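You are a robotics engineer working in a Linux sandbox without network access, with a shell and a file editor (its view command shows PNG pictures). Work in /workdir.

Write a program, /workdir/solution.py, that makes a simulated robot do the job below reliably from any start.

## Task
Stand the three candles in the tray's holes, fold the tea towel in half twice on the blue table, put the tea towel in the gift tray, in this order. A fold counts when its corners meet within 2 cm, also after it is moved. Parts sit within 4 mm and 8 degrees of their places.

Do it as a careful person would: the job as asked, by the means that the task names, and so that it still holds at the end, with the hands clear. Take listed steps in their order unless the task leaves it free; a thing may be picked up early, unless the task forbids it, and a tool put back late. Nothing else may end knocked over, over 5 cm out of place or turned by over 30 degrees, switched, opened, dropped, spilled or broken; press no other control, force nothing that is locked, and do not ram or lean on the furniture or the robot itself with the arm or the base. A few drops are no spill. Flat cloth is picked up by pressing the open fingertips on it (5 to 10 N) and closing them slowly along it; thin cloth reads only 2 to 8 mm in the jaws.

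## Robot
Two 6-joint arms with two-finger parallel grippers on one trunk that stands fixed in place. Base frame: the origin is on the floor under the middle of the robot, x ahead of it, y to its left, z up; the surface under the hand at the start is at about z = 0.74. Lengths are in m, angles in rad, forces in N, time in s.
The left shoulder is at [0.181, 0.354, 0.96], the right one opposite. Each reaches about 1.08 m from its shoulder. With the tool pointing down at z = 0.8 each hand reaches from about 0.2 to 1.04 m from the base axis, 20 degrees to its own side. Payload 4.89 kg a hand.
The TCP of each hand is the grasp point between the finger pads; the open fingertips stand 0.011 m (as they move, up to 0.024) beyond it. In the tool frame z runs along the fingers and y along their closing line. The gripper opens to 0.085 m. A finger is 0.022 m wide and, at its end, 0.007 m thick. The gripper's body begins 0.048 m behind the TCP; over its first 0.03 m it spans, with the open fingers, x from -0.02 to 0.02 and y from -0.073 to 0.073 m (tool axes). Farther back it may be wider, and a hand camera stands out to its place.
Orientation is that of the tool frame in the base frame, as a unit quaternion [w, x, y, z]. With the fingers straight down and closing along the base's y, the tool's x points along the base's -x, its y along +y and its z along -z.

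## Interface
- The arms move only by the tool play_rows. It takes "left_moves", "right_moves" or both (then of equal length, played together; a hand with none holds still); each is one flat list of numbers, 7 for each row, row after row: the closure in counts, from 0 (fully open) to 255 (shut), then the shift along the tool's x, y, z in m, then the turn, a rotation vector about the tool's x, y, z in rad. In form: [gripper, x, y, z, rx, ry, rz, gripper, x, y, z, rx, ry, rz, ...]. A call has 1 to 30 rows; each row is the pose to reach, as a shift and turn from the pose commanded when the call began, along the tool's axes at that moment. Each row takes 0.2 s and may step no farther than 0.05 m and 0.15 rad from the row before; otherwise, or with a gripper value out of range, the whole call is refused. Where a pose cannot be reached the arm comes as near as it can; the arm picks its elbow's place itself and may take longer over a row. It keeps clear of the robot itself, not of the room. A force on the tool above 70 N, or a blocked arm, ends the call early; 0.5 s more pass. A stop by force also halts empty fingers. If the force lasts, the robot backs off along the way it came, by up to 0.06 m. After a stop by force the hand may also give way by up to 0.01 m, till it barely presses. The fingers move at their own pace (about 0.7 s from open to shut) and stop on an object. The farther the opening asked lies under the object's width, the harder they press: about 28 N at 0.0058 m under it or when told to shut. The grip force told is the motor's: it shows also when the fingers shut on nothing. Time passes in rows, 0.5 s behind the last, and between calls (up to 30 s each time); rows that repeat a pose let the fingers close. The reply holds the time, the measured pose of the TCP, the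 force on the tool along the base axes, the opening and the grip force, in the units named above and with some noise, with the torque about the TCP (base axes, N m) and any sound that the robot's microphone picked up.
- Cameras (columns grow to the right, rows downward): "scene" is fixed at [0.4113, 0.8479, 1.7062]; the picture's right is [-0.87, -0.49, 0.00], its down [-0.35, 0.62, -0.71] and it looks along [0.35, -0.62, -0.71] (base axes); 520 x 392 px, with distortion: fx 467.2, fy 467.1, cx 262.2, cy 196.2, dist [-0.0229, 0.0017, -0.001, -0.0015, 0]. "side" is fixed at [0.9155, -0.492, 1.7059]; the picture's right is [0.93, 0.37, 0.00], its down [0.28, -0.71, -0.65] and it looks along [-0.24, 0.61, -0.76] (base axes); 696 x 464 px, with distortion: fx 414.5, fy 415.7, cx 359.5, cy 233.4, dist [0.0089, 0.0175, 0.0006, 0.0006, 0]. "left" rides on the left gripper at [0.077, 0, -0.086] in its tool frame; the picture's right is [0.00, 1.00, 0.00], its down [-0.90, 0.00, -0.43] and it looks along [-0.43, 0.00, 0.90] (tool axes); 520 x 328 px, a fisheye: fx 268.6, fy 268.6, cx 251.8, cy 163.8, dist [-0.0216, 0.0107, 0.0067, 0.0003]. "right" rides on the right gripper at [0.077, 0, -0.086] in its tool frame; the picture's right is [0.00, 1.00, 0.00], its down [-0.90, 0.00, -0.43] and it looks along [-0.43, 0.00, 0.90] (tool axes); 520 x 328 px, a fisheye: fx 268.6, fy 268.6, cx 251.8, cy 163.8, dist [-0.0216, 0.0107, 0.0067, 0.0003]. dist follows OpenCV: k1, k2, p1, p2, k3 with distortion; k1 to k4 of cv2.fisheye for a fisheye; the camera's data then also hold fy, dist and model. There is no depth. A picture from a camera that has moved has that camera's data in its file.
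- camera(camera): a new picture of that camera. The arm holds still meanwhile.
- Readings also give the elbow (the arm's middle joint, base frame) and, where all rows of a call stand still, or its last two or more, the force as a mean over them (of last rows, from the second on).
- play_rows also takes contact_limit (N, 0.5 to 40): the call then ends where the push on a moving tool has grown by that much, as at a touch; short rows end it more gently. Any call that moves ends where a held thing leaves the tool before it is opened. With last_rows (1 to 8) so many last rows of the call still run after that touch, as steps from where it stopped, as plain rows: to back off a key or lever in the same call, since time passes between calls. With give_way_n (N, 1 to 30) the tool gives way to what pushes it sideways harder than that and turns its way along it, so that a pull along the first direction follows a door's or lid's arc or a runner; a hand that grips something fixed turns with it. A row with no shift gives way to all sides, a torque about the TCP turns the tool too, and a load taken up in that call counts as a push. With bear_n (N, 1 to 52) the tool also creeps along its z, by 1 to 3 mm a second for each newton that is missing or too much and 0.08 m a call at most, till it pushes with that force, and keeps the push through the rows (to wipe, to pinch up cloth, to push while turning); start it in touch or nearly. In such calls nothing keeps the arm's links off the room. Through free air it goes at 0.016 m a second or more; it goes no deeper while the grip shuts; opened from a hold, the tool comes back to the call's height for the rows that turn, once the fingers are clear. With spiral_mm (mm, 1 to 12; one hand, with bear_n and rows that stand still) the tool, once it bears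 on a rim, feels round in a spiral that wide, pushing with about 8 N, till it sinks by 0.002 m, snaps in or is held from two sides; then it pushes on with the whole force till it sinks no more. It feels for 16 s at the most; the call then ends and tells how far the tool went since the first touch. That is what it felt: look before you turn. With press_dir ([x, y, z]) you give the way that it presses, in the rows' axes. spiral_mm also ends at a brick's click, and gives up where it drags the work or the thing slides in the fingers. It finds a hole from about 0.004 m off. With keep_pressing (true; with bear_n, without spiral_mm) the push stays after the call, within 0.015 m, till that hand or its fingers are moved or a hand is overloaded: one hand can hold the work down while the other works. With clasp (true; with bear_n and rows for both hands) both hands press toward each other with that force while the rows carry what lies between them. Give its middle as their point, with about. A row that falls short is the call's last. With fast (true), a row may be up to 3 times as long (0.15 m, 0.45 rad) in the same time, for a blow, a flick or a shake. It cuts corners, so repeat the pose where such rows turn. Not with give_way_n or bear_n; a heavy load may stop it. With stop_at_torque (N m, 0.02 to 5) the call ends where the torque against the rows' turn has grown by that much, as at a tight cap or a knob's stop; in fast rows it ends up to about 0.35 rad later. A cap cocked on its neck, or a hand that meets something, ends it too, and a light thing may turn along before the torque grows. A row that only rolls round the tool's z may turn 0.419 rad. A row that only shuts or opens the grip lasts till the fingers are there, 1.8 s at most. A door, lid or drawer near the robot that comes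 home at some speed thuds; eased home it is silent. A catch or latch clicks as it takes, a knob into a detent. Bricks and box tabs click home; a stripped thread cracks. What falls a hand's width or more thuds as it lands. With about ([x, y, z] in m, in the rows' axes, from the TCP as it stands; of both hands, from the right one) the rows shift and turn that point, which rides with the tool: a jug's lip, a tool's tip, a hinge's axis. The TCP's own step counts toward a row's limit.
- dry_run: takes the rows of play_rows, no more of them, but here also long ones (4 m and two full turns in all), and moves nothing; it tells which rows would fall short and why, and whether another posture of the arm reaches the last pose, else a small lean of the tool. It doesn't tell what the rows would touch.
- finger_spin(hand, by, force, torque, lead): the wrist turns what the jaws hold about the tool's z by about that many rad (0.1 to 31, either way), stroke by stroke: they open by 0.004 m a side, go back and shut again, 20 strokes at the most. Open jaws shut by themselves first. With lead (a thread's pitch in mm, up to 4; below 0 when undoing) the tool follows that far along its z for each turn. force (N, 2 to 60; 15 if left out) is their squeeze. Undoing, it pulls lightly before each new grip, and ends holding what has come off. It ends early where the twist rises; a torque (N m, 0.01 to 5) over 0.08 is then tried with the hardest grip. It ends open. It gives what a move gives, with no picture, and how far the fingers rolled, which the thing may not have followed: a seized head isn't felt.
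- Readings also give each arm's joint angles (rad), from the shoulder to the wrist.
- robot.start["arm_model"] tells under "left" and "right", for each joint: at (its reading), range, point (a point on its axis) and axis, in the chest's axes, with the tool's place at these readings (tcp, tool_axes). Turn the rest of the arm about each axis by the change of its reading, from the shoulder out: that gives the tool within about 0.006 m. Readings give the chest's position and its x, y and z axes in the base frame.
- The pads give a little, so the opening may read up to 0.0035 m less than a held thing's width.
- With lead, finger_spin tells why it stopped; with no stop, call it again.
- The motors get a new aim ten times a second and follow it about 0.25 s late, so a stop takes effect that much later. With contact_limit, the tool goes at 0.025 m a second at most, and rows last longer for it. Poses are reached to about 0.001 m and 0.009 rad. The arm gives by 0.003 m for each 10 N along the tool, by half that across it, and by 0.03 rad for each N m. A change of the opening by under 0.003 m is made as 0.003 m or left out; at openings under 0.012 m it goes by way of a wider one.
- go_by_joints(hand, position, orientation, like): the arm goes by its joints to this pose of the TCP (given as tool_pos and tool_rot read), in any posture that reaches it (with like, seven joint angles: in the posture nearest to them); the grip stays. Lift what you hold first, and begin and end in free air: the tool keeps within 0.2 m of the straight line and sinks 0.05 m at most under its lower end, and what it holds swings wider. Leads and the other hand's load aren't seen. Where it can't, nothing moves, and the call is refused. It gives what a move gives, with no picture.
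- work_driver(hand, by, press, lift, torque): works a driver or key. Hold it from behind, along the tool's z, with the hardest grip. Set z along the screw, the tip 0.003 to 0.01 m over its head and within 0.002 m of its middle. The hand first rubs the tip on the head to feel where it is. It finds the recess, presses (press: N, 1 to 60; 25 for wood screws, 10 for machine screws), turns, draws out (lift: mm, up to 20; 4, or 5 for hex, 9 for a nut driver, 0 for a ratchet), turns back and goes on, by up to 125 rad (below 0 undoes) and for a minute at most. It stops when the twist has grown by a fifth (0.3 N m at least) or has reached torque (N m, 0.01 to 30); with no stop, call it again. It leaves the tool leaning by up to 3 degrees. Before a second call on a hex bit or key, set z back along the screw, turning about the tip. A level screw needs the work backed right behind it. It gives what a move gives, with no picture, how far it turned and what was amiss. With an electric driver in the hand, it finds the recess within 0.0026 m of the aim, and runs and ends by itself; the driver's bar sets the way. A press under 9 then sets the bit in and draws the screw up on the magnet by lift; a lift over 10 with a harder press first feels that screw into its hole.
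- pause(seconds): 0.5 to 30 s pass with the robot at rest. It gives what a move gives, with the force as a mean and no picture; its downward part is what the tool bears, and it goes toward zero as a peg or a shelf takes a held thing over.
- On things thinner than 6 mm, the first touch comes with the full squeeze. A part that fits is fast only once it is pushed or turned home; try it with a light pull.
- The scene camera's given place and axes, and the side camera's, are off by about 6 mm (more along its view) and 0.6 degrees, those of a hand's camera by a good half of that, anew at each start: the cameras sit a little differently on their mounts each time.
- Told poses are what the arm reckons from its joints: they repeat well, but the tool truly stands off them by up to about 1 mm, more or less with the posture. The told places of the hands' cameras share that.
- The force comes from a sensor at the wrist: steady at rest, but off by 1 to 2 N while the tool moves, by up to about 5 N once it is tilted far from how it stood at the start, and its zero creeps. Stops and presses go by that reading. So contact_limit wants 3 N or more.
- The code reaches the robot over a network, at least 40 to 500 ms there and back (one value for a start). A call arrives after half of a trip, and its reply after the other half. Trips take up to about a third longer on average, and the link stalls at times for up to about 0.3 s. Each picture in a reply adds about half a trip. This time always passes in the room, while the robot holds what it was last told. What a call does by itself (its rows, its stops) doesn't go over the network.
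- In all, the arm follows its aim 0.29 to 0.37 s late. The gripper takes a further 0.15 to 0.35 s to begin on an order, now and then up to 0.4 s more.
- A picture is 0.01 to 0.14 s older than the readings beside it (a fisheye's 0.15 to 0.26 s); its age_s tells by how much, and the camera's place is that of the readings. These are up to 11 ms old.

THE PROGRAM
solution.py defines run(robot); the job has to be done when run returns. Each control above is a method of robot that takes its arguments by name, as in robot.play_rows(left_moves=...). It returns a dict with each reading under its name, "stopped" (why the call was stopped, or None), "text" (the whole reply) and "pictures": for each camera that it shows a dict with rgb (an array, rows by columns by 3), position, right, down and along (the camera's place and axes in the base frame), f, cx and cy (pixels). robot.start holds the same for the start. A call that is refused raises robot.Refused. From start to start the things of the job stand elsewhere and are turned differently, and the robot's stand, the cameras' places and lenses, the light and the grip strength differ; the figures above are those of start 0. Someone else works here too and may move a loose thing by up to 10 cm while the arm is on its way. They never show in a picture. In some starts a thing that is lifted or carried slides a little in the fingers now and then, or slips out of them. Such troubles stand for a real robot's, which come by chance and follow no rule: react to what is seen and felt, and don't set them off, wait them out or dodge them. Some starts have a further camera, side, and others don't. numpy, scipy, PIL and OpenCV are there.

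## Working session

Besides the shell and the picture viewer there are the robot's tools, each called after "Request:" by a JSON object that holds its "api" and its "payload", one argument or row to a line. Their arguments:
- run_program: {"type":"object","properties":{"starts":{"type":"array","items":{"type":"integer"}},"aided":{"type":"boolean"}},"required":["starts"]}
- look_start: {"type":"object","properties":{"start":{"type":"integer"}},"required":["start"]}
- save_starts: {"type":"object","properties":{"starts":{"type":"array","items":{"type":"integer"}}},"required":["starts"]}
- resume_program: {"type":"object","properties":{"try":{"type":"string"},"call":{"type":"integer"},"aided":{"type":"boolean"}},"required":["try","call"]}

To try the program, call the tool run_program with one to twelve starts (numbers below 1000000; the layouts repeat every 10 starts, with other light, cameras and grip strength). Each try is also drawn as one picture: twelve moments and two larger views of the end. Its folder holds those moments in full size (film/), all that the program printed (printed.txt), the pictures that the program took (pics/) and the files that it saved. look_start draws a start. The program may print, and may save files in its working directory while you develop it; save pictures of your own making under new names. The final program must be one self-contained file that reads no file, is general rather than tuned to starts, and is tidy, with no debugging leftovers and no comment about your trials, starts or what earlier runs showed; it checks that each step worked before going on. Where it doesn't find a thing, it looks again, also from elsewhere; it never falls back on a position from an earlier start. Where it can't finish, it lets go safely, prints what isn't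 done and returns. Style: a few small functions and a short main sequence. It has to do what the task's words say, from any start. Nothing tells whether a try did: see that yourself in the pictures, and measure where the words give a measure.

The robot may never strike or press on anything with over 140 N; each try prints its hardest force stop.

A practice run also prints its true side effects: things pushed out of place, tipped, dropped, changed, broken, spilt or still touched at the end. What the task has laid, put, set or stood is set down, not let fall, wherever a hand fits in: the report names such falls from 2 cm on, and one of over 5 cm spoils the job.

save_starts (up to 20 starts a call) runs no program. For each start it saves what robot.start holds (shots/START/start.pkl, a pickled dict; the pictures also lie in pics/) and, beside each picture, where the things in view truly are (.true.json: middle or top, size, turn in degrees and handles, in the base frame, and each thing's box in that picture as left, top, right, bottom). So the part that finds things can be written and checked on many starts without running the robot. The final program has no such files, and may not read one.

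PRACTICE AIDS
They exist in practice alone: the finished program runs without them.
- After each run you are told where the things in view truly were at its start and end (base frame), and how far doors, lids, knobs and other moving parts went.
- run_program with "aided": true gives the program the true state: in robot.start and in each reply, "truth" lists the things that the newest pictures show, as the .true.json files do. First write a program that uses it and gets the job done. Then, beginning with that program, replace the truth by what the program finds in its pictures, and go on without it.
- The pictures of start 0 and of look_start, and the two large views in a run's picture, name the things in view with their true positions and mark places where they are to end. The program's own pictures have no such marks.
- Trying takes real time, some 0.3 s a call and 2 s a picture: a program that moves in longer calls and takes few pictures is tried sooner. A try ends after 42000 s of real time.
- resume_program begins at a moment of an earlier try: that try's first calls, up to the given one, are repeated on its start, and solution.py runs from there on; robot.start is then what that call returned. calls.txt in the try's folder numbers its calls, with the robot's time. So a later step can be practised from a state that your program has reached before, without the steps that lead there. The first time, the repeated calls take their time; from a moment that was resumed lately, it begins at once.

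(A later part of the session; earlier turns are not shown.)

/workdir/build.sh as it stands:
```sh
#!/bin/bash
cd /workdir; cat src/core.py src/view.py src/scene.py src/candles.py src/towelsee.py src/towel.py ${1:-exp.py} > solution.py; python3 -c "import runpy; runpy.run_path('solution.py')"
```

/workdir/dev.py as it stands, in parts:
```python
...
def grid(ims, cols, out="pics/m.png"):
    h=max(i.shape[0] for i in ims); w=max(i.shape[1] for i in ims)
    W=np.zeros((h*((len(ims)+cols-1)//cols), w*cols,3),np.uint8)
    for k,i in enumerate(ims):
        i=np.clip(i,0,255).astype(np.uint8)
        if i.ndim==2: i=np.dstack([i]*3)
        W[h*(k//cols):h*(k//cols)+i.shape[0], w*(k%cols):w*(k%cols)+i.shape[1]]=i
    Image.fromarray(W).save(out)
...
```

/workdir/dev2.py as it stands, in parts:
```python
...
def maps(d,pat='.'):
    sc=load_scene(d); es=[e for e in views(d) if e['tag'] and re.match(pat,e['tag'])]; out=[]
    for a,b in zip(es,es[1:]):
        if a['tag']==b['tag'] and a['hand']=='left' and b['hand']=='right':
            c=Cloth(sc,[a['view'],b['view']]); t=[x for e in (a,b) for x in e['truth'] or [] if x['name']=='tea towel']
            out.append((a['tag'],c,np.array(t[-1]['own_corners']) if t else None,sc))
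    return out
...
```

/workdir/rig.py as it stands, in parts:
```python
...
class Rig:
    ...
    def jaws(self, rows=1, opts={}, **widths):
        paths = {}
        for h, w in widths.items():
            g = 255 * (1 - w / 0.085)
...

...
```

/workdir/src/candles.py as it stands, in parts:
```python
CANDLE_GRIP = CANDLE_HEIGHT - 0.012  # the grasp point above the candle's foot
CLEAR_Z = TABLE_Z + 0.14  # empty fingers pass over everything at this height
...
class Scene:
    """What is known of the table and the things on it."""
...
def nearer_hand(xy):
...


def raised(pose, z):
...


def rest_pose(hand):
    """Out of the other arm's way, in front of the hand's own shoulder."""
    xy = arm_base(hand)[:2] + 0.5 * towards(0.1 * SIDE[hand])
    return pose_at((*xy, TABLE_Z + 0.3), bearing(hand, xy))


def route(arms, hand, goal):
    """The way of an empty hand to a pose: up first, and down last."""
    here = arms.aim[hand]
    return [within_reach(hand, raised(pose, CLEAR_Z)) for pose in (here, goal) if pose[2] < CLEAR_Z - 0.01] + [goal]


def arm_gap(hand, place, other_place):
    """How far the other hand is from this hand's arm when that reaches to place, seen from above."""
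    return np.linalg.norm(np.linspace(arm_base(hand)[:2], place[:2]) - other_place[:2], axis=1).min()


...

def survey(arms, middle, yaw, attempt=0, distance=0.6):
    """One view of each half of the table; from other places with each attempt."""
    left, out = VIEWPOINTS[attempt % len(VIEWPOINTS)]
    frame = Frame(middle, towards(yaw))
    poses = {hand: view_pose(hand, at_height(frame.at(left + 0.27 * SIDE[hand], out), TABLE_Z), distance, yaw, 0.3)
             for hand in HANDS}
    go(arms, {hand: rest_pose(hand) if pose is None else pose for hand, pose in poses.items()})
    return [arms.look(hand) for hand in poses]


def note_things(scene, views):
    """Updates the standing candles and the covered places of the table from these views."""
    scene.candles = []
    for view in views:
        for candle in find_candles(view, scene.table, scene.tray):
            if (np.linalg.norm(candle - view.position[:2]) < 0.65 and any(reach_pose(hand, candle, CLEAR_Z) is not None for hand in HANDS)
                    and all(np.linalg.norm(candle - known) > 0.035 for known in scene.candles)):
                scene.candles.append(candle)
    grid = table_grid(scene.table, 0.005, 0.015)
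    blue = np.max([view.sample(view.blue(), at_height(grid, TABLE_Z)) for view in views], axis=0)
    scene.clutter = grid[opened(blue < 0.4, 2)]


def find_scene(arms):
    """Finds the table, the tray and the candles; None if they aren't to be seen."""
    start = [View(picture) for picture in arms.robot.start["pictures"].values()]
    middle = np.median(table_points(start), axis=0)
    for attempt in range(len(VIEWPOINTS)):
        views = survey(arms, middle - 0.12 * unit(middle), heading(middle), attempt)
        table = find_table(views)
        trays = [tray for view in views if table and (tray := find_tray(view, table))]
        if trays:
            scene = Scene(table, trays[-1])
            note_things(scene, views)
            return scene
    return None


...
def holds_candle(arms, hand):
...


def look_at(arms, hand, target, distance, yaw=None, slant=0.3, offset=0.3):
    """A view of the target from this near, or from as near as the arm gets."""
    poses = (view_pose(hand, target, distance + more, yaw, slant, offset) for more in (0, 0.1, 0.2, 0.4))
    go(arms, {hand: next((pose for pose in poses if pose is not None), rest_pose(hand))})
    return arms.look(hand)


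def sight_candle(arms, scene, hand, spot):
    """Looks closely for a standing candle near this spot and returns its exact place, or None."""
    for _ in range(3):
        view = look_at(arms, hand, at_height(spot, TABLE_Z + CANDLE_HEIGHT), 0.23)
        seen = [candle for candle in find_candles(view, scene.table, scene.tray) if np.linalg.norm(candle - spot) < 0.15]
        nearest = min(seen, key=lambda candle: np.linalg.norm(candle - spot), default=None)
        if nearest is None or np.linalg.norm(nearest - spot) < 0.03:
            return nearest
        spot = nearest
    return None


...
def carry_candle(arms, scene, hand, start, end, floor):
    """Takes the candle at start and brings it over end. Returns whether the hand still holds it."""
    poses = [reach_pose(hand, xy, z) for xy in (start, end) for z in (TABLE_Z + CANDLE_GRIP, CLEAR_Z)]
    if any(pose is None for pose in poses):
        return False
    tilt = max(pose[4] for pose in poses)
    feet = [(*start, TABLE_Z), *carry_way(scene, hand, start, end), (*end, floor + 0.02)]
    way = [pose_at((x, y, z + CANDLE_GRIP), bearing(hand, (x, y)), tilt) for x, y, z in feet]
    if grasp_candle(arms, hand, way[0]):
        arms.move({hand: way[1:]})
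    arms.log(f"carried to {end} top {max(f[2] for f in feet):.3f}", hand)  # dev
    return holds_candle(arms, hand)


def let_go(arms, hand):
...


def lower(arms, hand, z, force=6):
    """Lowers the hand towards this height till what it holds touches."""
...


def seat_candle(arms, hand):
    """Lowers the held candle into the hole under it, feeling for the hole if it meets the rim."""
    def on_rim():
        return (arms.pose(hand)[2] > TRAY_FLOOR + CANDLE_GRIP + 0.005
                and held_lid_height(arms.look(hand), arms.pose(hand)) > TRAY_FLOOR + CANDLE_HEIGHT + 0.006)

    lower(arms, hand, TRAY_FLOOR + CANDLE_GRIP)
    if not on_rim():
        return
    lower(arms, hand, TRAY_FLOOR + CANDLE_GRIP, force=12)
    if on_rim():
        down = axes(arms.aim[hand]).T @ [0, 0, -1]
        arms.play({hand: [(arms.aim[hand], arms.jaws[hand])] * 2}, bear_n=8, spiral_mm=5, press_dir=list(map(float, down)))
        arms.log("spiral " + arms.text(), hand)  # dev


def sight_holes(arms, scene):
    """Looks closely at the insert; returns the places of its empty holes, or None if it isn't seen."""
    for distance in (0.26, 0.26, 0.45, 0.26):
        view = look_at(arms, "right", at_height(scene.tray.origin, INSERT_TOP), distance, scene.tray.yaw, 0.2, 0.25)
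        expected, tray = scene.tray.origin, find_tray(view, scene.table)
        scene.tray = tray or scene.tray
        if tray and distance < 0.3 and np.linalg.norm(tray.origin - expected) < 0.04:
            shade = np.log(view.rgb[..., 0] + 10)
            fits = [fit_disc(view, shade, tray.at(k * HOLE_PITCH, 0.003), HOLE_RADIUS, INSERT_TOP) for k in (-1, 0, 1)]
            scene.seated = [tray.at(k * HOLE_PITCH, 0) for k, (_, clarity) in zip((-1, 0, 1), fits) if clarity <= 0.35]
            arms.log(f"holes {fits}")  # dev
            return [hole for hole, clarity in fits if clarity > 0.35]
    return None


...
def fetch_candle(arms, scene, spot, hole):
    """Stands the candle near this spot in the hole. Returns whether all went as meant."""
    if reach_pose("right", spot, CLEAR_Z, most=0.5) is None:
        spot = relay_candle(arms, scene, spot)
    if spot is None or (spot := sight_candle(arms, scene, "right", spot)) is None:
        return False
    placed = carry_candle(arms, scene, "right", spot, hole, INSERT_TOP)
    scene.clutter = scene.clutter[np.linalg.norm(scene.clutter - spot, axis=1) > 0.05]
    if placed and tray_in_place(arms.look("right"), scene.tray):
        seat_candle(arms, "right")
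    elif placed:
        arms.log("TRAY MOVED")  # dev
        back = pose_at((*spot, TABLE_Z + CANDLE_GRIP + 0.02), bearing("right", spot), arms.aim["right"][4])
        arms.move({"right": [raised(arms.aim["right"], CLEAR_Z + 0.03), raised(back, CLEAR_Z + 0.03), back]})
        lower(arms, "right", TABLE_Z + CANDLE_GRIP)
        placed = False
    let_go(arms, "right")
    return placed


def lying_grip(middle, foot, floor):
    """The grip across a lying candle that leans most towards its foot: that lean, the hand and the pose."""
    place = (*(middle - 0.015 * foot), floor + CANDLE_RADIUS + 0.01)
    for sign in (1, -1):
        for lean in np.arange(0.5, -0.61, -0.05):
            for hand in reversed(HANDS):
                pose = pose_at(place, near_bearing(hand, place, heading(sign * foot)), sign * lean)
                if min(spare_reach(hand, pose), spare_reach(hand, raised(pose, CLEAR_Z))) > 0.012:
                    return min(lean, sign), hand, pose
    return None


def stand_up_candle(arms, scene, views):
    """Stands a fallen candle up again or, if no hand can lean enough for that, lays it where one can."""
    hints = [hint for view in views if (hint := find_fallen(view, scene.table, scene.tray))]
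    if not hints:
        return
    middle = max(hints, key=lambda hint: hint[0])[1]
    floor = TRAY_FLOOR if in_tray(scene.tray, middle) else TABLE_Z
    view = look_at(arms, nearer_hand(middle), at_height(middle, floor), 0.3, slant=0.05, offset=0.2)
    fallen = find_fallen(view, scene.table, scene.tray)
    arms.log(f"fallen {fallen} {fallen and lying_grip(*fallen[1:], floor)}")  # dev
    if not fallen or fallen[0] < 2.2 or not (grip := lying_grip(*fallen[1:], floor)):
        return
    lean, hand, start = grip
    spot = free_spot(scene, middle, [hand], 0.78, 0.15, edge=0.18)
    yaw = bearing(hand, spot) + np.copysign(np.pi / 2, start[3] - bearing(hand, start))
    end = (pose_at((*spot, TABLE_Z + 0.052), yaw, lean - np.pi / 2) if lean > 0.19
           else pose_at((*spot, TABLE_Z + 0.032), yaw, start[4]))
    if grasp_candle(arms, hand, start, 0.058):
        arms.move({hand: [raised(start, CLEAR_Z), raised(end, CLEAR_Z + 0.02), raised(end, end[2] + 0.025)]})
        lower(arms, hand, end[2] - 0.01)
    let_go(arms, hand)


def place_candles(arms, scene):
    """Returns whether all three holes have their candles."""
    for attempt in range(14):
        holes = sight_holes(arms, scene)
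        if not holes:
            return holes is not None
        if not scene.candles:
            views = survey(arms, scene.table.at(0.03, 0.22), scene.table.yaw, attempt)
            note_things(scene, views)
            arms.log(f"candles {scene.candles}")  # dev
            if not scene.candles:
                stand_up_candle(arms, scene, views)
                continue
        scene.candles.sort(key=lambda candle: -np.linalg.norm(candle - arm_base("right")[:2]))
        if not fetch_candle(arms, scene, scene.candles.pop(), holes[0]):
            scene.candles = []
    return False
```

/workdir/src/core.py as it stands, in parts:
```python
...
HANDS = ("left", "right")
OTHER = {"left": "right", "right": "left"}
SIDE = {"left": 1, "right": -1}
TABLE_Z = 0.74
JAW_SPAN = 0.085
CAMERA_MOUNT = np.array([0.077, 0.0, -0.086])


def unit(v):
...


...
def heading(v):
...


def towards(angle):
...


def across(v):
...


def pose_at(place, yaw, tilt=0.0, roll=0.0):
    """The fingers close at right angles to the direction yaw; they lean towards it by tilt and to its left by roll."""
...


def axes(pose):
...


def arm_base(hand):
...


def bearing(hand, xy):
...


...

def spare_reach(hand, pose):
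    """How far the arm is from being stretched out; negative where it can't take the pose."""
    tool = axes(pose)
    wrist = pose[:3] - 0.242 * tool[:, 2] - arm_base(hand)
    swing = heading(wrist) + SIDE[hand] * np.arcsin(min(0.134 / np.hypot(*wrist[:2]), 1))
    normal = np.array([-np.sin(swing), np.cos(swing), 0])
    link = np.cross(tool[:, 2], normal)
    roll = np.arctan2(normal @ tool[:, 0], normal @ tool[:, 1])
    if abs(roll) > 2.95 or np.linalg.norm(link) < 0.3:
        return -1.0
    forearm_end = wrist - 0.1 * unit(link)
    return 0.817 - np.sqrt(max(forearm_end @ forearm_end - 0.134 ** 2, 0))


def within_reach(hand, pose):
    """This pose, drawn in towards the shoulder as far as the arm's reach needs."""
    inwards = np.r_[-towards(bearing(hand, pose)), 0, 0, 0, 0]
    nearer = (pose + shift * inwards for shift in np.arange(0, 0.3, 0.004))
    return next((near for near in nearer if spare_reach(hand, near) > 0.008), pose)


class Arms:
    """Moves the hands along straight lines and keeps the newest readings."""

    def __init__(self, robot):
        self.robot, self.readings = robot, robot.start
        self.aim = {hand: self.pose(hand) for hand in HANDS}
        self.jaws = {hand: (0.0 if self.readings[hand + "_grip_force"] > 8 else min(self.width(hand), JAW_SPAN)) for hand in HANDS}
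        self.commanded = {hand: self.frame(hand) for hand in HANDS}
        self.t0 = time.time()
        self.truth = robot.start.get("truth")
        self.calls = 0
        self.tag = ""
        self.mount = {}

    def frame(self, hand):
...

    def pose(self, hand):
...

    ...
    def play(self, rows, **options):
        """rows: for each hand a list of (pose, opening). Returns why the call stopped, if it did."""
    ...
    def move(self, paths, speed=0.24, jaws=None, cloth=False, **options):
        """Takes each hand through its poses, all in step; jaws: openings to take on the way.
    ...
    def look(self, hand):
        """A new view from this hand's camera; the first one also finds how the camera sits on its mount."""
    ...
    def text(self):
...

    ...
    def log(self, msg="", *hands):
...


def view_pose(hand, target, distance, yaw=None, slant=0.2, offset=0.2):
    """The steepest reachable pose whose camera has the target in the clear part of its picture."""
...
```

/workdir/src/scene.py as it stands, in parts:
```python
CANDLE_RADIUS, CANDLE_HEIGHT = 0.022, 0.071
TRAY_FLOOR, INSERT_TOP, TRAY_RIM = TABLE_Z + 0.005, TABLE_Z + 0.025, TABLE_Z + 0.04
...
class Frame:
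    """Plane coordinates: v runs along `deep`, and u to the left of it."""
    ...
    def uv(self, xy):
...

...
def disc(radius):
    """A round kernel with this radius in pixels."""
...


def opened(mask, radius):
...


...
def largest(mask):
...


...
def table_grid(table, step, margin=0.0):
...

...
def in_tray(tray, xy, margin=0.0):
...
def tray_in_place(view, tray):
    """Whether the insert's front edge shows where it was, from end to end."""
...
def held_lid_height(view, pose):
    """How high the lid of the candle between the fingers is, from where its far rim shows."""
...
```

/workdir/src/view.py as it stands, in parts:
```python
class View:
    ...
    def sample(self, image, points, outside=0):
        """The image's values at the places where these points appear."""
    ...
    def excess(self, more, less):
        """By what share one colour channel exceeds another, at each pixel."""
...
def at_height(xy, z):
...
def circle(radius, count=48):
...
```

```bash
cd /workdir && for f in runs/010_*/log.txt; do if grep -q "fold1" $f; then echo $f; awk '/box/{p=1} p' $f | cut -c1-230; fi; done; python3 - <<'E'
import pickle
s=pickle.load(open('shots/0/start.pkl','rb'))
for j in s['arm_model']['right']['joints'] if 'joints' in s['arm_model']['right'] else s['arm_model']['right']: print(j)
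E
```

```text
runs/010_start52/log.txt
#165 [2061s clk 398.3] box 0.496 0.351
#170 [2217s clk 416.3] pinched 0.05 l:[ 0.918  0.318  0.766  1.345 -0.004 -0.005] w=0.0023 F=[0.7 0.7 6.9] r:[ 0.814 -0.128  0.766  1.343  0.001 -0.008] w=0.0053 F=[0.8 0.5 7.9]
#170 [2219s clk 416.3] fold1 [0.1075 0.22  ] 0 room 0.040 reach 0.116 edge True
#171 [2280s clk 420.7] lifted l:[0.675 0.306 0.977 1.574 0.    0.008] w=0.0023 F=[ 0.4  0.1 -0.2] r:[ 0.676 -0.146  0.977  1.565 -0.     0.011] w=0.0023 F=[ 0.2  0.2 -0.9]
#172 [2305s clk 422.6] taut 0.479 True l:[0.675 0.319 0.976 1.574 0.    0.008] w=0.0023 F=[ 0.2 -1.9 -0.2] r:[ 0.676 -0.16   0.976  1.568  0.003  0.014] w=0.0023 F=[-0.1  2.3 -0.3]
#173 [2310s clk 422.6] == hung1: [[230, -134, 40], [-245, -117, 72], [-241, -146, 55], [247, -133, 71]] open 0.07 top 0.969
#174 [2369s clk 427.3] laid l:[0.801 0.318 0.769 1.568 0.003 0.   ] w=0.0023 F=[-0.4  0.2  1.5] r:[ 0.801 -0.157  0.769  1.571  0.    -0.006] w=0.0023 F=[-0.3  0.1  0.6]
#179 [2419s clk 434.4] == fold1: [[238, -170, 2], [-253, -151, 0], [-244, -159, 4], [249, -140, 0]] open 0.53 top 0.758
#179 [2419s clk 434.4] box 0.510 0.197
#184 [2565s clk 451.2] pinched 0.045 r:[0.724 0.08  0.766 0.006 0.006 0.002] w=0.0053 F=[-0.6  0.2  8.2]
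#184 [2566s clk 451.2] fold2 [-0.1125  0.18  ] -90 room 0.049 reach 0.155 edge False
#185 [2614s clk 455.3] lifted r:[ 0.754  0.194  1.043 -0.004  0.221  0.196] w=0.0021 F=[ 0.4 -0.9 -2. ]
#186 [2618s clk 455.3] == hung2: [[24, -421, 2], [31, -275, 0], [-24, -295, 39], [-21, -365, 43]] open 0.12 top 1.037
#187 [2662s clk 459.6] laid r:[ 0.761 -0.139  0.768  0.002 -0.002  0.002] w=0.0021 F=[0.2 0.4 0.3]
#192 [2708s clk 466.4] == fold2: [[-6, -326, 1], [57, -253, 0], [-49, -204, 0], [-48, -224, 8]] open 0.28 top 0.78
#196 [2776s clk 476.7] pinched 0.055 r:[ 0.779 -0.142  0.768  0.     0.006  0.002] w=0.0084 F=[-0.9  0.6 10. ]
#198 [2832s clk 482.9] == hung3: [[47, -203, 6], [-70, -227, 5], [-12, -335, 1], [29, -275, 29]] open 0.12 top 0.994
#203 [2917s clk 496.7] == tray: [[51, -195, 6], [-65, -225, 5], [60, -219, 16], [41, -183, 9]] open 0.23 top 0.814
runs/010_start53/log.txt
#190 [2823s clk 447.8] box 0.499 0.356
#195 [2911s clk 466.4] pinched 0.05 l:[ 0.844  0.382  0.766 -1.602 -0.003  0.003] w=0.0041 F=[-1.4  0.4  8.5] r:[ 0.828 -0.065  0.766  1.528  0.004 -0.007] w=0.0048 F=[1.1 0.1 7.9]
#195 [2912s clk 466.4] fold1 [0.11 0.2 ] 0 room 0.033 reach 0.075 edge True
#196 [2941s clk 470.5] lifted l:[ 0.65   0.397  0.976 -1.576  0.004  0.001] w=0.0024 F=[-0.7  0.  -0.5] r:[ 0.651 -0.045  0.977  1.569 -0.004  0.013] w=0.0024 F=[ 0.7  0.2 -0.3]
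#197 [2954s clk 472.5] taut 0.477 True l:[ 0.651  0.415  0.976 -1.574  0.006  0.   ] w=0.0024 F=[ 0.3 -2.1 -1.2] r:[ 0.65  -0.063  0.977  1.569 -0.001  0.013] w=0.0024 F=[ 0.2  1.5 -0.3]
#198 [2957s clk 472.5] == hung1: [[-251, -117, 53], [221, -101, 25], [265, -133, 90], [-225, -132, 56]] open 0.08 top 0.968
#200 [2979s clk 476.0] == shaken1: [[-251, -99, 55], [222, -68, 31], [265, -114, 90], [-225, -115, 56]] open 0.13 top 0.969
#201 [3008s clk 480.4] laid l:[ 0.774  0.412  0.768 -1.565 -0.006 -0.006] w=0.0024 F=[-0.2 -1.2 -0.3] r:[ 0.776 -0.061  0.769  1.568 -0.008  0.003] w=0.0024 F=[-0.6  0.7  1.2]
#206 [3039s clk 487.7] == fold1: [[-258, -152, 0], [229, -193, 1], [262, -123, 0], [-227, -156, 5]] open 0.55 top 0.757
#206 [3039s clk 487.7] box 0.524 0.205
#211 [3133s clk 504.9] SHORT 0.008  r:[0.69  0.176 0.766 0.022 0.004 0.014] w=0.0060 F=[-1.   2.9 17.3]
#211 [3133s clk 504.9] pinched 0.07 r:[0.69  0.176 0.766 0.022 0.004 0.014] w=0.0060 F=[-1.   2.9 17.3]
#211 [3134s clk 504.9] fold2 [-0.11  0.18] -90 room 0.044 reach 0.102 edge False
#212 [3177s clk 509.1] SHORT 0.012  r:[ 0.748  0.275  1.024 -0.004  0.344  0.343] w=0.0031 F=[-0.7 -0.7 -0.7]
#212 [3177s clk 509.1] lifted r:[ 0.748  0.275  1.024 -0.004  0.344  0.343] w=0.0031 F=[-0.7 -0.7 -0.7]
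#213 [3181s clk 509.1] == hung2: [[-6, -313, 0], [-27, -314, 34], [-18, -358, 32], [-7, -298, 46]] open 0.08 top 1.027
#214 [3216s clk 513.2] laid r:[ 0.755 -0.045  0.768 -0.002  0.006  0.004] w=0.0031 F=[0.3 1.4 3. ]
#219 [3257s clk 519.8] == fold2: [[-49, -241, 10], [-69, -213, 2], [-57, -219, 6], [-55, -192, 0]] open 0.27 top 0.77
#223 [3378s clk 534.0] pinched 0.055 r:[ 0.758 -0.054  0.767  0.004  0.006 -0.004] w=0.0036 F=[ 1.3 -1.2 10. ]
#225 [3447s clk 540.0] == hung3: [[-55, -284, 0], [-42, -270, 20], [-50, -311, 28], [-31, -258, 25]] open 0.07 top 1.013
#230 [3543s clk 551.5] == tray: [[-48, -250, 17], [-75, -218, 5], [-52, -214, 16], [-57, -205, 5]] open 0.27 top 0.781
runs/010_start60/log.txt
#197 [2723s clk 431.8] box 0.500 0.345
#202 [2812s clk 449.5] pinched 0.05 l:[ 0.834  0.426  0.766 -1.49  -0.005  0.009] w=0.0068 F=[-0.8 -0.1  8.6] r:[ 0.87  -0.032  0.766  1.649  0.001 -0.001] w=0.0061 F=[-0.2 -0.3  9.4]
#202 [2813s clk 449.5] fold1 [0.085 0.18 ] 0 room 0.013 reach 0.022 edge True
#203 [2848s clk 453.4] lifted l:[ 0.691  0.437  0.976 -1.571  0.003 -0.008] w=0.0024 F=[-0.1  0.  -0.2] r:[ 0.691 -0.017  0.976  1.576  0.003 -0.   ] w=0.0024 F=[ 0.7  1.3 -0.3]
#204 [2860s clk 455.1] taut 0.478 True l:[ 0.691  0.449  0.976 -1.574  0.004 -0.01 ] w=0.0024 F=[ 0.  -2.3 -0.4] r:[ 0.691 -0.029  0.976  1.576  0.003 -0.   ] w=0.0024 F=[0.4 2.4 0.6]
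#205 [2862s clk 455.1] == hung1: [[253, -119, 48], [-233, -103, 30], [-251, -131, 89], [238, -130, 71]] open 0.07 top 0.968
#206 [2899s clk 459.1] laid l:[ 0.816  0.447  0.77  -1.571 -0.001 -0.004] w=0.0027 F=[-1.9 -0.8  6.6] r:[ 0.814 -0.028  0.767  1.569 -0.004  0.004] w=0.0024 F=[-0.8  1.   2.9]
#211 [2943s clk 466.9] == fold1: [[252, -165, 5], [-235, -191, -3], [-255, -109, 0], [237, -139, 3]] open 0.58 top 0.758
#211 [2943s clk 466.9] box 0.514 0.192
#216 [3026s clk 482.1] pinched 0.045 r:[ 0.742  0.209  0.767 -0.     0.078 -0.002] w=0.0037 F=[-0.7 -1.   9.1]
#216 [3027s clk 482.1] fold2 [-0.095  0.22 ] -75 room 0.040 reach 0.039 edge False
#217 [3069s clk 486.7] lifted r:[0.755 0.346 1.044 0.257 0.668 0.437] w=0.0020 F=[-0.9  0.3  0.1]
#218 [3072s clk 486.7] == hung2: [[34, -363, 0], [8, -260, 0], [3, -320, 53], [9, -341, 57]] open 0.11 top 1.049
#219 [3106s clk 490.2] laid r:[0.856 0.03  0.768 0.259 0.002 0.004] w=0.0020 F=[0.3 1.3 0.9]
#224 [3136s clk 496.4] == fold2: [[64, -319, 0], [-5, -193, 0], [-6, -164, 0], [0, -233, 6]] open 0.26 top 0.782
#228 [3245s clk 509.4] pinched 0.055 r:[ 0.867  0.037  0.768  0.267  0.103 -0.002] w=0.0068 F=[-1.2  0.  10.3]
#230 [3304s clk 515.4] == hung3: [[35, -314, -94], [124, -248, 0], [-8, -265, 12], [-46, -314, 23]] open 0.12 top 0.996
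#235 [3376s clk 525.9] == tray: [[-28, -308, -2], [130, -251, 0], [-23, -225, 5], [-78, -210, 6]] open 0.28 top 0.804
at
range
point
axis
slides
tcp
tool_axes
```

```bash
cd /workdir && cat dev2.py brief.py t8.py t7.py t5.py
```

```text
exec(open("/workdir/dev.py").read()); exec(open("/workdir/src/candles.py").read()); exec(open("/workdir/src/towelsee.py").read())
def load_scene(d):
    p=pickle.load(open(f'runs/{d}/scene.pkl','rb'))
    def fr(v):
        f=Frame(v['origin'],v['deep']); f.__dict__.update(v); return f
    sc=Scene(fr(p['table']),fr(p['tray'])); sc.back=p['back']; return sc
def maps(d,pat='.'):
    sc=load_scene(d); es=[e for e in views(d) if e['tag'] and re.match(pat,e['tag'])]; out=[]
    for a,b in zip(es,es[1:]):
        if a['tag']==b['tag'] and a['hand']=='left' and b['hand']=='right':
            c=Cloth(sc,[a['view'],b['view']]); t=[x for e in (a,b) for x in e['truth'] or [] if x['name']=='tea towel']
            out.append((a['tag'],c,np.array(t[-1]['own_corners']) if t else None,sc))
    return out
def draw(c,tc,sc,txt,u0=170):
    im=np.ascontiguousarray(np.clip(c.rgb,0,255).astype(np.uint8))
    if tc is not None:
        for k,p in enumerate(tc):
            q=np.unravel_index(np.linalg.norm(c.grid-p[:2],axis=-1).argmin(),c.mask.shape); cv2.circle(im,(int(q[1]),int(q[0])),4,[(255,0,0),(0,255,0),(0,0,255),(0,0,0)][k],1)
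    return label(im[::-1,:u0:-1][40:],txt)
import re,sys,glob
for d in sorted(glob.glob(f'runs/{sys.argv[1]}')):
    L=open(d+'/log.txt').read().split('\n'); i=[k for k,l in enumerate(L) if 'CANDLES' in l]
    out=[]
    for l in L[(i[0] if i else 0):]:
        b=re.sub(r'^#\d+ \[.*?\] ','',l)
        w=','.join(f"{float(x)*1000:.1f}" for h,x in re.findall(r'([lr]):\[.*?\] w=([0-9.]+)',b))
        if b.startswith('pinched'): out.append('P'+w)
        elif b.startswith('lifted'): out.append('up'+w)
        elif b.startswith('laid'): out.append('dn'+w)
        elif b.startswith('taut'): out.append('T'+b.split()[1][1:]+b.split()[2][0])
        elif b.startswith('chosen'): out.append(b[7:].replace('0.','.'))
        elif b.startswith('variant'):
            v=eval(b[8:]); out.append(f"<{v['opening']*1000:.0f}/{v['inset']*1000:.0f}{'F'*v['fast']}{'S'*v['shake']}{'w'*(v['sweep']>0)}>")
        elif b.startswith('SHORT'): out.append('LEFT' if 'left the' in b else 'SHORT'+b.split()[1][1:])
        elif re.match(r'== (s\d|fold|tray)',b): out.append('['+re.search(r'open ([0-9.]+)',b).group(1)[1:]+']\n  ')
        elif b.startswith(('CANDLES','box','!')): out.append(b)
    print(d[5:],' '.join(out))
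exec(open('dev2.py').read())
ims=[]
for d in sorted(glob.glob('runs/'+sys.argv[1])):
    d=d[5:]
    if not os.path.exists(f'runs/{d}/scene.pkl'): continue
    sc=load_scene(d)
    for e in views(d):
        t=[x for x in e['truth'] or [] if x['name']=='tea towel']
        if e['tag'] and re.match(sys.argv[2],e['tag']) and t and (e['hand']=='right' or len(sys.argv)>6):
            tc=np.array(t[0]['own_corners']); mid=np.array(t[0]['centre'])[:2]; step=0.0015
            U,Vv=(float(x) for x in sys.argv[4:6])
            g=Frame(mid,sc.table.deep).grid((-U,U),(-Vv,Vv),step)[::-1,::-1]
            im=np.ascontiguousarray(np.clip(e['view'].sample(e['view'].rgb,at_height(g,0.745)),0,255).astype(np.uint8))
            for k,p in enumerate(tc):
                q=np.unravel_index(np.linalg.norm(g-p[:2],axis=-1).argmin(),g.shape[:2]); cv2.circle(im,(int(q[1]),int(q[0])),4,[(255,0,0),(0,160,0),(0,0,255),(0,0,0)][k],1)
            ims.append(label(im,f"{d[9:]} {e['tag']}"))
print(len(ims)); grid(ims[:30],int(sys.argv[3]))
exec(open('dev2.py').read())
# usage: pattern tagregex minopen maxopen cols
import re
ims=[]
for d in sorted(glob.glob('runs/'+sys.argv[1])):
    d=d[5:]
    if not os.path.exists(f'runs/{d}/scene.pkl'): continue
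    for t,c,tc,sc in maps(d,sys.argv[2]):
        if float(sys.argv[3])<=c.area/.175<=float(sys.argv[4]):
            im=np.ascontiguousarray(np.clip(c.rgb,0,255).astype(np.uint8))
            if tc is not None:
                for k,p in enumerate(tc):
                    q=np.unravel_index(np.linalg.norm(c.grid-p[:2],axis=-1).argmin(),c.mask.shape); cv2.circle(im,(int(q[1]),int(q[0])),4,[(255,0,0),(0,160,0),(0,0,255),(0,0,0)][k],1)
            r,q=np.argwhere(c.mask).mean(axis=0).astype(int); im=np.pad(im,((200,200),(200,200),(0,0)))
            H,W=(int(x) for x in (sys.argv[6:8] or (130,160)))
            ims.append(label(im[r+200-H:r+200+H,q+200-W:q+200+W][::-1,::-1],f"{d[9:]} {t} {c.area/.175:.2f}"))
print(len(ims)); grid(ims[:24],int(sys.argv[5]))
exec(open('dev2.py').read()); exec(open('src/towel.py').read()); exec(open('exp.py').read())
for s in range(40,50):
    sc=load_scene(f'009_start{s}'); sc.fixtures=spatial.KDTree(np.vstack([sc.back,(9,9)]))
    t=time.time()
    print(s, *[spread_lane(sc,g).info for g in (0.55,0.45,0.3)], sep=' | ')
    print('    ', *[(lambda l:f"{l.info} {l.score:.2f}")(find_lane(sc, DIAGONAL - 0.04, 0.16, {h: 0}, [(OTHER[h], 0, -0.55)], ahead=np.array([0, SIDE[h]]))) for h in HANDS], f"{time.time()-t:.1f}", sep=' | ')
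```

```bash
cd /workdir
python3 - <<'E'
import re
p='src/core.py'; s=open(p).read()
old=s[s.index('def spare_reach'):s.index('def within_reach')]
new='''def swing(hand, xy):
    """The direction in which the arm stretches when its wrist is above xy."""
    x, y = np.moveaxis(xy[..., :2] - arm_base(hand)[:2], -1, 0)
    return np.arctan2(y, x) + SIDE[hand] * np.arcsin(np.minimum(WRIST_OFFSET / np.hypot(x, y), 1))


def spare_reach(hand, pose):
    """How far the arm is from being stretched out; negative where it can't take the pose."""
    tool = axes(pose)
    wrist = pose[:3] - 0.242 * tool[:, 2]
    normal = np.append(across(towards(swing(hand, wrist))), 0)
    link = np.cross(tool[:, 2], normal)
    roll = np.arctan2(normal @ tool[:, 0], normal @ tool[:, 1])
    if abs(roll) > 2.95 or np.linalg.norm(link) < 0.3:
        return -1.0
    forearm_end = wrist - 0.1 * unit(link) - arm_base(hand)
    return 0.817 - np.sqrt(max(forearm_end @ forearm_end - WRIST_OFFSET ** 2, 0))


def arm_gap(places):
    """How far the arms keep apart, seen from above, with the hands at these places; negative where they cross."""
    gaps = []
    for hand in HANDS:
        x, y = np.moveaxis(places[OTHER[hand]][..., :2] - places[hand][..., :2], -1, 0)
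        cos, sin = towards(swing(hand, places[hand]))
        gaps.append(np.where(x * cos + y * sin > 0, np.hypot(x, y), SIDE[hand] * (x * sin - y * cos)))
    return np.minimum(*gaps)


'''
s=s.replace(old,new)
s=s.replace("CAMERA_MOUNT = np.array([0.077, 0.0, -0.086])\n","CAMERA_MOUNT = np.array([0.077, 0.0, -0.086])\nWRIST_OFFSET = 0.134  # from the plane in which the arm bends, towards the other arm\n")
s=s.replace("import re\n","import itertools\nimport re\n",1)
s=s.replace('''class Arms:
    """Moves''','''def rest_pose(hand, direction=0.0):
    """Out of the other arm's way: in this direction from the hand's own shoulder, or straight ahead of it."""
    direction = SIDE[hand] * max(SIDE[hand] * direction, 0.1)
    return pose_at((*(arm_base(hand)[:2] + 0.5 * towards(direction)), TABLE_Z + 0.3), direction)


class Arms:
    """Moves''')
s=s.replace("        self.mount = {}\n","        self.rest = {hand: rest_pose(hand) for hand in HANDS}\n        self.mount = {}\n")
open(p,'w').write(s)

p='src/candles.py'; s=open(p).read()
old=s[s.index('def rest_pose'):s.index('def route')]
s=s.replace(old,'')
old=s[s.index('def arm_gap'):s.index('def survey')]
new='''def least_gap(poses, stages):
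    """How near the arms come when the hands go from these poses through these stages."""
    gaps = []
    for stage in stages:
        ends = {**poses, **stage}
        gaps.append(arm_gap({hand: np.linspace(poses[hand], ends[hand], 12) for hand in HANDS}).min())
        poses = ends
    return min(gaps)


def go(arms, goals, opening=JAW_SPAN):
    """Takes the empty hands to their poses, or to rest; one after the other where they might meet."""
    poses = {**arms.rest, **goals}
    turns = [[{hand: poses[hand]} for hand in order] for order in itertools.permutations(HANDS)]
    plans = [[poses], *turns, *([{hand: arms.rest[hand] for hand in last}, first, last] for first, last in turns)]
    for stage in max(plans, key=lambda plan: min(least_gap(arms.aim, plan), 0.25)):
        arms.move({hand: route(arms, hand, pose) for hand, pose in stage.items()}, jaws=dict.fromkeys(goals, opening))


def look_at(arms, targets, distance, yaw=None, slant=0.3, offset=0.3):
    """A view of each hand's target from this near, or from as near as the arm gets."""
    def nearest_pose(hand):
        poses = (view_pose(hand, targets[hand], distance + more, yaw, slant, offset) for more in (0, 0.1, 0.2, 0.4))
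        return next((pose for pose in poses if pose is not None), arms.rest[hand])

    go(arms, {hand: nearest_pose(hand) for hand in targets})
    return [arms.look(hand) for hand in targets]


'''
s=s.replace(old,new)
old=s[s.index('    poses = {hand: view_pose(hand, at_height(frame.at(left'):s.index('def note_things')]
s=s.replace(old,'''    targets = {hand: at_height(frame.at(left + 0.27 * SIDE[hand], out), TABLE_Z) for hand in HANDS}
    return look_at(arms, targets, distance, yaw, 0.3, 0.2)


''')
old=s[s.index('def look_at(arms, hand, target'):s.index('def sight_candle')]
s=s.replace(old,'')
s=s.replace('view = look_at(arms, hand, at_height(spot, TABLE_Z + CANDLE_HEIGHT), 0.23)','view, = look_at(arms, {hand: at_height(spot, TABLE_Z + CANDLE_HEIGHT)}, 0.23)')
s=s.replace('view = look_at(arms, "right", at_height(scene.tray.origin, INSERT_TOP), distance, scene.tray.yaw, 0.2, 0.25)','view, = look_at(arms, {"right": at_height(scene.tray.origin, INSERT_TOP)}, distance, scene.tray.yaw, 0.2, 0.25)')
s=s.replace('view = look_at(arms, nearer_hand(middle), at_height(middle, floor), 0.3, slant=0.05, offset=0.2)','view, = look_at(arms, {nearer_hand(middle): at_height(middle, floor)}, 0.3, slant=0.05, offset=0.2)')
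s=s.replace('''            scene = Scene(table, trays[-1])
''','''            arms.rest = {hand: rest_pose(hand, bearing(hand, table.at(SIDE[hand] * table.length / 2, 0))) for hand in HANDS}
            scene = Scene(table, trays[-1])
''')
s=s.replace("(*end, floor + 0.02)]","(*end, floor + 0.035)]")
old=s[s.index('def seat_candle'):s.index('def sight_holes')]
new='''def seat_candle(arms, hand):
    """Lowers the held candle into the hole under it, feeling for the hole if it meets the rim. Returns whether it is in."""
    def seated():
        return (arms.pose(hand)[2] < TRAY_FLOOR + CANDLE_GRIP + 0.005
                or held_lid_height(arms.look(hand), arms.pose(hand)) < TRAY_FLOOR + CANDLE_HEIGHT + 0.006)

    for force in (6, 12):
        lower(arms, hand, TRAY_FLOOR + CANDLE_GRIP, force)
        if seated():
            return True
    down = axes(arms.aim[hand]).T @ [0, 0, -1]
    arms.play({hand: [(arms.aim[hand], arms.jaws[hand])] * 2}, bear_n=8, spiral_mm=5, press_dir=list(map(float, down)))
    arms.log("spiral " + arms.text(), hand)  # dev
    return seated()


def put_back(arms, hand, spot):
    """Stands the held candle on the table again."""
    back = pose_at((*spot, TABLE_Z + CANDLE_GRIP + 0.035), bearing(hand, spot), arms.aim[hand][4])
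    arms.move({hand: [within_reach(hand, raised(pose, CLEAR_Z + 0.04)) for pose in (arms.aim[hand], back)] + [back]})
    arms.log("PUT BACK")  # dev
    lower(arms, hand, TABLE_Z + CANDLE_GRIP)


'''
s=s.replace(old,new)
old=s[s.index('    placed = carry_candle(arms, scene, "right", spot, hole'):s.index('def lying_grip')]
new='''    held = carry_candle(arms, scene, "right", spot, hole, INSERT_TOP)
    scene.clutter = scene.clutter[np.linalg.norm(scene.clutter - spot, axis=1) > 0.05]
    seated = held and tray_in_place(arms.look("right"), scene.tray) and seat_candle(arms, "right")
    if not seated and holds_candle(arms, "right"):
        put_back(arms, "right", spot)
    let_go(arms, "right")
    return seated


'''
s=s.replace(old,new)
old=s[s.index('        if not holes:\n            return holes is not None'):s.index('            views = survey(arms, scene.table.at(0.03')]
s=s.replace(old,'''        if holes == []:
            return True
        if not scene.candles or not holes:
''')
s=s.replace('''            if not scene.candles:
                stand_up''','''            if not scene.candles or not holes:
                stand_up''')
open(p,'w').write(s)
E
cat > src/towelsee.py <<'E'


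TOWEL_LENGTH, TOWEL_WIDTH = 0.494, 0.354
STRIPES = (0.021, 0.038)  # from the short edges


class Corner:
    """A corner of the towel, with the directions in which its long and its short edge leave it."""

    def __init__(self, place, long, short, likeness=0.0):
        self.place, self.long, self.short, self.likeness = place, long, short, likeness
        self.inward = unit(long + short)


def blunt_corner(place, inward, likeness):
    return Corner(place, unit(inward + across(inward)), unit(inward - across(inward)), likeness)


def colour_map(view, points):
    """How much warmer and how much redder than the bare table these points look."""
    colours = np.array([view.sample(view.excess(*pair), points) for pair in ("rb", "rg")])
    bare = colours[0] < min(-0.08, colours[0].min() / 3)
    return colours - (np.median(colours[:, bare], axis=1)[:, None, None] if bare.any() else 0)


class Cloth:
    """The towel as it shows from above, put together from the nearest of the views at each place."""

    STEP = 0.002

    def __init__(self, scene, views):
        self.table, self.views, self.grid = scene.table, views, table_grid(scene.table, self.STEP, 0.012)
        points = at_height(self.grid, TABLE_Z + 0.003)
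        nearness = np.array([view.sample(view.clear, points) / np.sum((points - view.position) ** 2, axis=-1)
                             for view in views])
        best = nearness.argmax(axis=0)
        self.rgb = np.choose(best[..., None], [view.sample(view.rgb, points) for view in views])  # dev
        warmth, red = np.choose(best, [colour_map(view, points) for view in views])
        covered = (nearness.max(axis=0) > 0.5) & (np.maximum(warmth / 0.225, red / 0.2) > 0.55)
        covered &= ~in_tray(scene.tray, self.grid, 0.025)
        covered[covered] = scene.fixtures.query(self.grid[covered], distance_upper_bound=0.02)[0] > 0.01
        inside = ndimage.binary_fill_holes(largest(opened(covered, 1)))
        self.mask, self.red = np.float32(inside), np.float32(np.clip((red - 0.125) / 0.14, 0, 1))
        self.points, self.rim = self.grid[inside], self.grid[inside & ~ndimage.binary_erosion(inside)]
        self.share = len(self.points) * self.STEP ** 2 / (TOWEL_LENGTH * TOWEL_WIDTH)
        self.corners = self.find_corners() if len(self.points) else []

    def at(self, image, xy):
        """The values of one of this map's images at these places."""
        u, v = np.moveaxis(self.table.uv(xy) - self.table.uv(self.grid[0, 0]), -1, 0) / self.STEP
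        return ndimage.map_coordinates(image, [v, u], order=1)

    def extent(self, start, direction):
        """How far the cloth goes on from start in this direction."""
        lines = Frame(start, direction).grid((-0.015, 0.016), (0.0005, 0.5), 0.001)
        return 0.001 * np.median(self.at(self.mask, lines).sum(axis=0))

    def corner_likeness(self, places, long, short):
        """From 0 to 1: how well the outline and the stripes fit corners that lie flat."""
        def mean(image, a, b):
            a, b = (np.ravel(values)[:, None, None] for values in np.meshgrid(a, b))
            return self.at(image, places + a * long + b * short).mean(axis=0)

        along, stripes = np.linspace(0.005, 0.055, 6), np.array(STRIPES)
        edges = [mean(self.mask, *inner) - mean(self.mask, *outer)
                 for inner, outer in (((0.004, along), (-0.004, along)), ((along, 0.004), (along, -0.004)))]
        striped = mean(self.red, stripes, along) - mean(self.red, [0.01, stripes.mean(), 0.049], along)
        return (edges[0] + edges[1] + 2 * striped) / 4

    def find_corners(self):
        """The corners that lie flat and free, clearest first."""
        tips = self.rim[self.at(cv2.blur(self.mask, (15, 15)), self.rim) < 0.42]
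        inward = heading((self.at(self.mask, tips[:, None] + circle(0.025)) @ circle(1)).T)
        found = []
        for turn, side in itertools.product(np.radians(np.arange(-15, 16, 5)), (np.pi / 4, -np.pi / 4)):
            long, short = towards(inward + turn - side).T, towards(inward + turn + side).T
            places = tips - 0.001 * (long + short)
            found += [Corner(*fit) for fit in zip(places, long, short, self.corner_likeness(places, long, short)) if fit[3] > 0.7]
        corners = []
        for corner in sorted(found, key=lambda corner: -corner.likeness):
            if all(np.linalg.norm(corner.place - other.place) > 0.03 for other in corners):
                corners.append(corner)
        return corners

    def handles(self):
        """The corners; then the places where the outline juts out: the sharper and more striped, the likelier."""
        kernel = np.float32(disc(0.04 / self.STEP))
        cover = self.at(cv2.filter2D(self.mask, -1, kernel / kernel.sum()), self.rim)
        stripes = self.grid[self.mask * cv2.morphologyEx(self.red, cv2.MORPH_TOPHAT, disc(3)) > 0.4]
        handles = list(self.corners)
        for share, place in sorted(zip(cover, self.rim), key=lambda entry: entry[0]):
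            if share < 0.44 and all(np.linalg.norm(place - handle.place) > 0.045 for handle in handles):
                inward = unit(self.points[np.linalg.norm(self.points - place, axis=1) < 0.05].mean(axis=0) - place + 1e-9)
                striped = min(np.sum(np.linalg.norm(stripes - place, axis=1) < 0.05) / 40, 1)
                handles.append(blunt_corner(place, inward, 0.35 * min((0.5 - share) / 0.25, 1) + 0.25 * striped))
        return handles

    def long_edge(self):
        """A frame at the middle of a long edge that lies straight between two corners, v into the cloth; or None."""
        for first, second in itertools.combinations(self.corners, 2):
            span = second.place - first.place
            if (abs(np.linalg.norm(span) - TOWEL_LENGTH) < 0.02 and first.short @ second.short > 0.9
                    and min(first.long @ unit(span), -second.long @ unit(span)) > 0.95):
                return Frame(first.place + span / 2, across(span) * np.sign(across(span) @ first.short))
        return None
E
cat dev.py | head -40
```

```text
import glob, json, pickle, os, sys
for f in ("core","view","scene"):
    exec(open(f"/workdir/src/{f}.py").read())
from PIL import Image
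def grid(ims, cols, out="pics/m.png"):
    h=max(i.shape[0] for i in ims); w=max(i.shape[1] for i in ims)
    W=np.zeros((h*((len(ims)+cols-1)//cols), w*cols,3),np.uint8)
    for k,i in enumerate(ims):
        i=np.clip(i,0,255).astype(np.uint8)
        if i.ndim==2: i=np.dstack([i]*3)
        W[h*(k//cols):h*(k//cols)+i.shape[0], w*(k%cols):w*(k%cols)+i.shape[1]]=i
    Image.fromarray(W).save(out)
def logs(pat):
    return {d.split('start')[-1]: pickle.load(open(d+'/log.pkl','rb')) for d in sorted(glob.glob(f'runs/{pat}'), key=lambda d:int(d.split('start')[-1].split('_')[0])) if os.path.exists(d+'/log.pkl')}
def views(d):
    out=[]
    with open(f'runs/{d}/views.pkl' if not d.startswith('runs') else d+'/views.pkl','rb') as f:
        while True:
            try: e=pickle.load(f)
            except EOFError: return out
            e['pic']['rgb']=cv2.imdecode(e['pic']['rgb'],1); e['view']=View(e['pic'],e['shift']); p=np.r_[e['poses'][e['hand']],0][:6]; e['view'].hide_fingers(p[:3],axes(p),e['widths'][e['hand']]); out.append(e)
def true_table(es):
    t=[x for e in es for x in (e['truth'] or []) if x['name']=='blue table'][0]; d=towards(np.radians(t['yaw']+90))
    T=Frame(np.array(t['top'][:2])-0.34*d,d); T.length=1.3; T.depth=.7; return T
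def label(im,t):
    im=np.ascontiguousarray(np.clip(im,0,255).astype(np.uint8)); cv2.putText(im,str(t),(3,12),0,0.45,(0,0,0),3); cv2.putText(im,str(t),(3,12),0,0.45,(255,255,0),1); return im
```

```bash
cd /workdir && python3 - <<'E'
s=open('dev2.py').read()
s=s.replace("sc.back=p['back']; return sc","sc.back=p['back']; sc.fixtures=spatial.KDTree(np.vstack([sc.back,(9,9)])); return sc")
open('dev2.py','w').write(s)
for f in ('t7.py',):
    s=open(f).read().replace('c.area/.175','c.share'); open(f,'w').write(s)
E
cat > t9.py <<'E'
exec(open('dev2.py').read())
errs=[];false=[]
for d in sorted(glob.glob('runs/'+sys.argv[1])):
    d=d[5:]
    if not os.path.exists(f'runs/{d}/scene.pkl'): continue
    t0=time.time(); M=maps(d,sys.argv[2]); dt=(time.time()-t0)/max(len(M),1)
    for t,c,tc,sc in M:
        if tc is None: continue
        for k in c.corners:
            e=np.linalg.norm(tc[:,:2]-k.place,axis=1).min(); (errs if e<0.015 else false).append((e,k.likeness))
        E=c.long_edge()
        if E is not None or c.share>0.78:
            print(d[9:],t,f"share {c.share:.2f}",[round(k.likeness,2) for k in c.corners], None if E is None else (np.round(1000*E.uv(tc)).astype(int).tolist(), [round(1000*(c.extent(E.at(u,0.01),E.deep)+.01)) for u in (-.225,-.19,-.1,0,.1,.19,.225)]),f"{dt:.1f}s")
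errs=np.array(errs);false=np.array(false)
print(len(errs),np.percentile(errs[:,0],[50,90]),np.percentile(errs[:,1],[10,50,90]),len(false),np.sort(false[:,1])[::-1][:20])
E
python3 t9.py '010_*' 's|fold1'
```

```text
50 s0 share 2.22 [] None 0.2s
50 s1 share 2.57 [] None 0.2s
50 s2 share 2.19 [] None 0.2s
50 s3 share 2.54 [np.float32(0.73)] None 0.2s
50 s4 share 2.43 [np.float32(0.76)] None 0.2s
50 s5 share 2.59 [np.float32(0.78), np.float32(0.74), np.float32(0.73)] None 0.2s
50 s6 share 2.53 [] None 0.2s
50 s7 share 2.38 [np.float32(0.86)] None 0.2s
51 s0 share 2.25 [np.float32(0.77)] None 0.2s
51 s2 share 2.23 [] None 0.2s
51 s3 share 2.27 [] None 0.2s
51 s4 share 2.34 [] None 0.2s
52 s0 share 2.08 [] None 0.2s
52 s5 share 0.86 [np.float32(0.96), np.float32(0.81)] ([[191, 161], [-217, 322], [-243, 1], [246, 4]], [334, 350, 339, 312, 280, 253, 244]) 0.2s
52 fold1 share 0.53 [np.float32(0.92), np.float32(0.84)] ([[-239, 189], [252, 172], [243, 180], [-250, 159]], [194, 194, 194, 190, 188, 183, 182]) 0.2s
53 s0 share 2.24 [] None 0.2s
53 s1 share 2.24 [] None 0.2s
53 s2 share 2.43 [] None 0.2s
53 s3 share 2.34 [] None 0.2s
53 s4 share 2.18 [] None 0.2s
53 s5 share 2.50 [] None 0.2s
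53 s6 share 2.46 [np.float32(0.97)] None 0.2s
53 s7 share 2.48 [np.float32(0.92)] None 0.2s
53 fold1 share 2.42 [np.float32(0.81), np.float32(0.77), np.float32(0.74)] None 0.2s
54 s7 share 0.62 [np.float32(0.79), np.float32(0.78), np.float32(0.73)] ([[-253, 38], [209, 128], [227, 154], [-122, 177]], [100, 207, 246, 251, 225, 191, 172]) 0.2s
55 s0 share 2.07 [] None 0.2s
55 s1 share 2.47 [] None 0.2s
55 s2 share 2.25 [] None 0.2s
55 s3 share 2.40 [np.float32(0.95), np.float32(0.74)] None 0.2s
55 s4 share 2.08 [] None 0.2s
55 s5 share 2.06 [] None 0.2s
55 s6 share 2.42 [] None 0.2s
55 s7 share 2.34 [np.float32(0.82)] None 0.2s
56 s0 share 4.79 [] None 0.2s
56 s1 share 3.03 [] None 0.2s
56 s2 share 4.81 [] None 0.2s
56 s3 share 4.82 [] None 0.2s
56 s4 share 4.78 [] None 0.2s
56 s5 share 4.82 [] None 0.2s
56 s6 share 4.78 [] None 0.2s
56 s7 share 2.74 [] None 0.2s
57 s0 share 2.80 [] None 0.2s
57 s1 share 3.12 [np.float32(0.83)] None 0.2s
57 s2 share 2.76 [] None 0.2s
57 s3 share 3.10 [np.float32(0.88)] None 0.2s
57 s4 share 2.75 [] None 0.2s
57 s5 share 3.10 [] None 0.2s
57 s6 share 3.10 [np.float32(0.8), np.float32(0.79)] None 0.2s
57 s7 share 2.75 [] None 0.2s
59 s0 share 2.13 [] None 0.2s
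59 s1 share 2.50 [np.float32(0.82), np.float32(0.77)] None 0.2s
59 s2 share 2.13 [] None 0.2s
59 s3 share 2.12 [] None 0.2s
59 s4 share 2.32 [np.float32(0.8), np.float32(0.74)] None 0.2s
59 s5 share 2.32 [np.float32(0.82)] None 0.2s
59 s6 share 2.38 [np.float32(0.83)] None 0.2s
59 s7 share 2.12 [] None 0.2s
60 s0 share 2.29 [] None 0.2s
60 s1 share 2.55 [] None 0.2s
60 s2 share 2.31 [] None 0.2s
60 s3 share 2.35 [] None 0.2s
60 s4 share 2.25 [] None 0.2s
60 s5 share 2.47 [] None 0.2s
60 s6 share 2.53 [np.float32(0.73)] None 0.2s
60 s7 share 2.56 [np.float32(0.91)] None 0.2s
60 fold1 share 2.46 [] None 0.2s
62 s0 share 2.10 [] None 0.2s
62 s1 share 2.39 [] None 0.2s
62 s2 share 2.41 [np.float32(0.95), np.float32(0.93)] None 0.2s
62 s3 share 2.48 [np.float32(0.92), np.float32(0.78)] None 0.2s
62 s4 share 2.49 [np.float32(0.9), np.float32(0.82)] None 0.2s
62 s5 share 2.11 [] None 0.2s
62 s6 share 2.09 [] None 0.2s
62 s7 share 2.08 [] None 0.2s
45 [0.0034 0.0059] [0.7309 0.818  0.9305] 17 [0.9184 0.8881 0.8409 0.8236 0.7952 0.7948 0.7872 0.7787 0.7387 0.7378
 0.7377 0.7319 0.7306 0.7305 0.7197 0.7138 0.7134]
```

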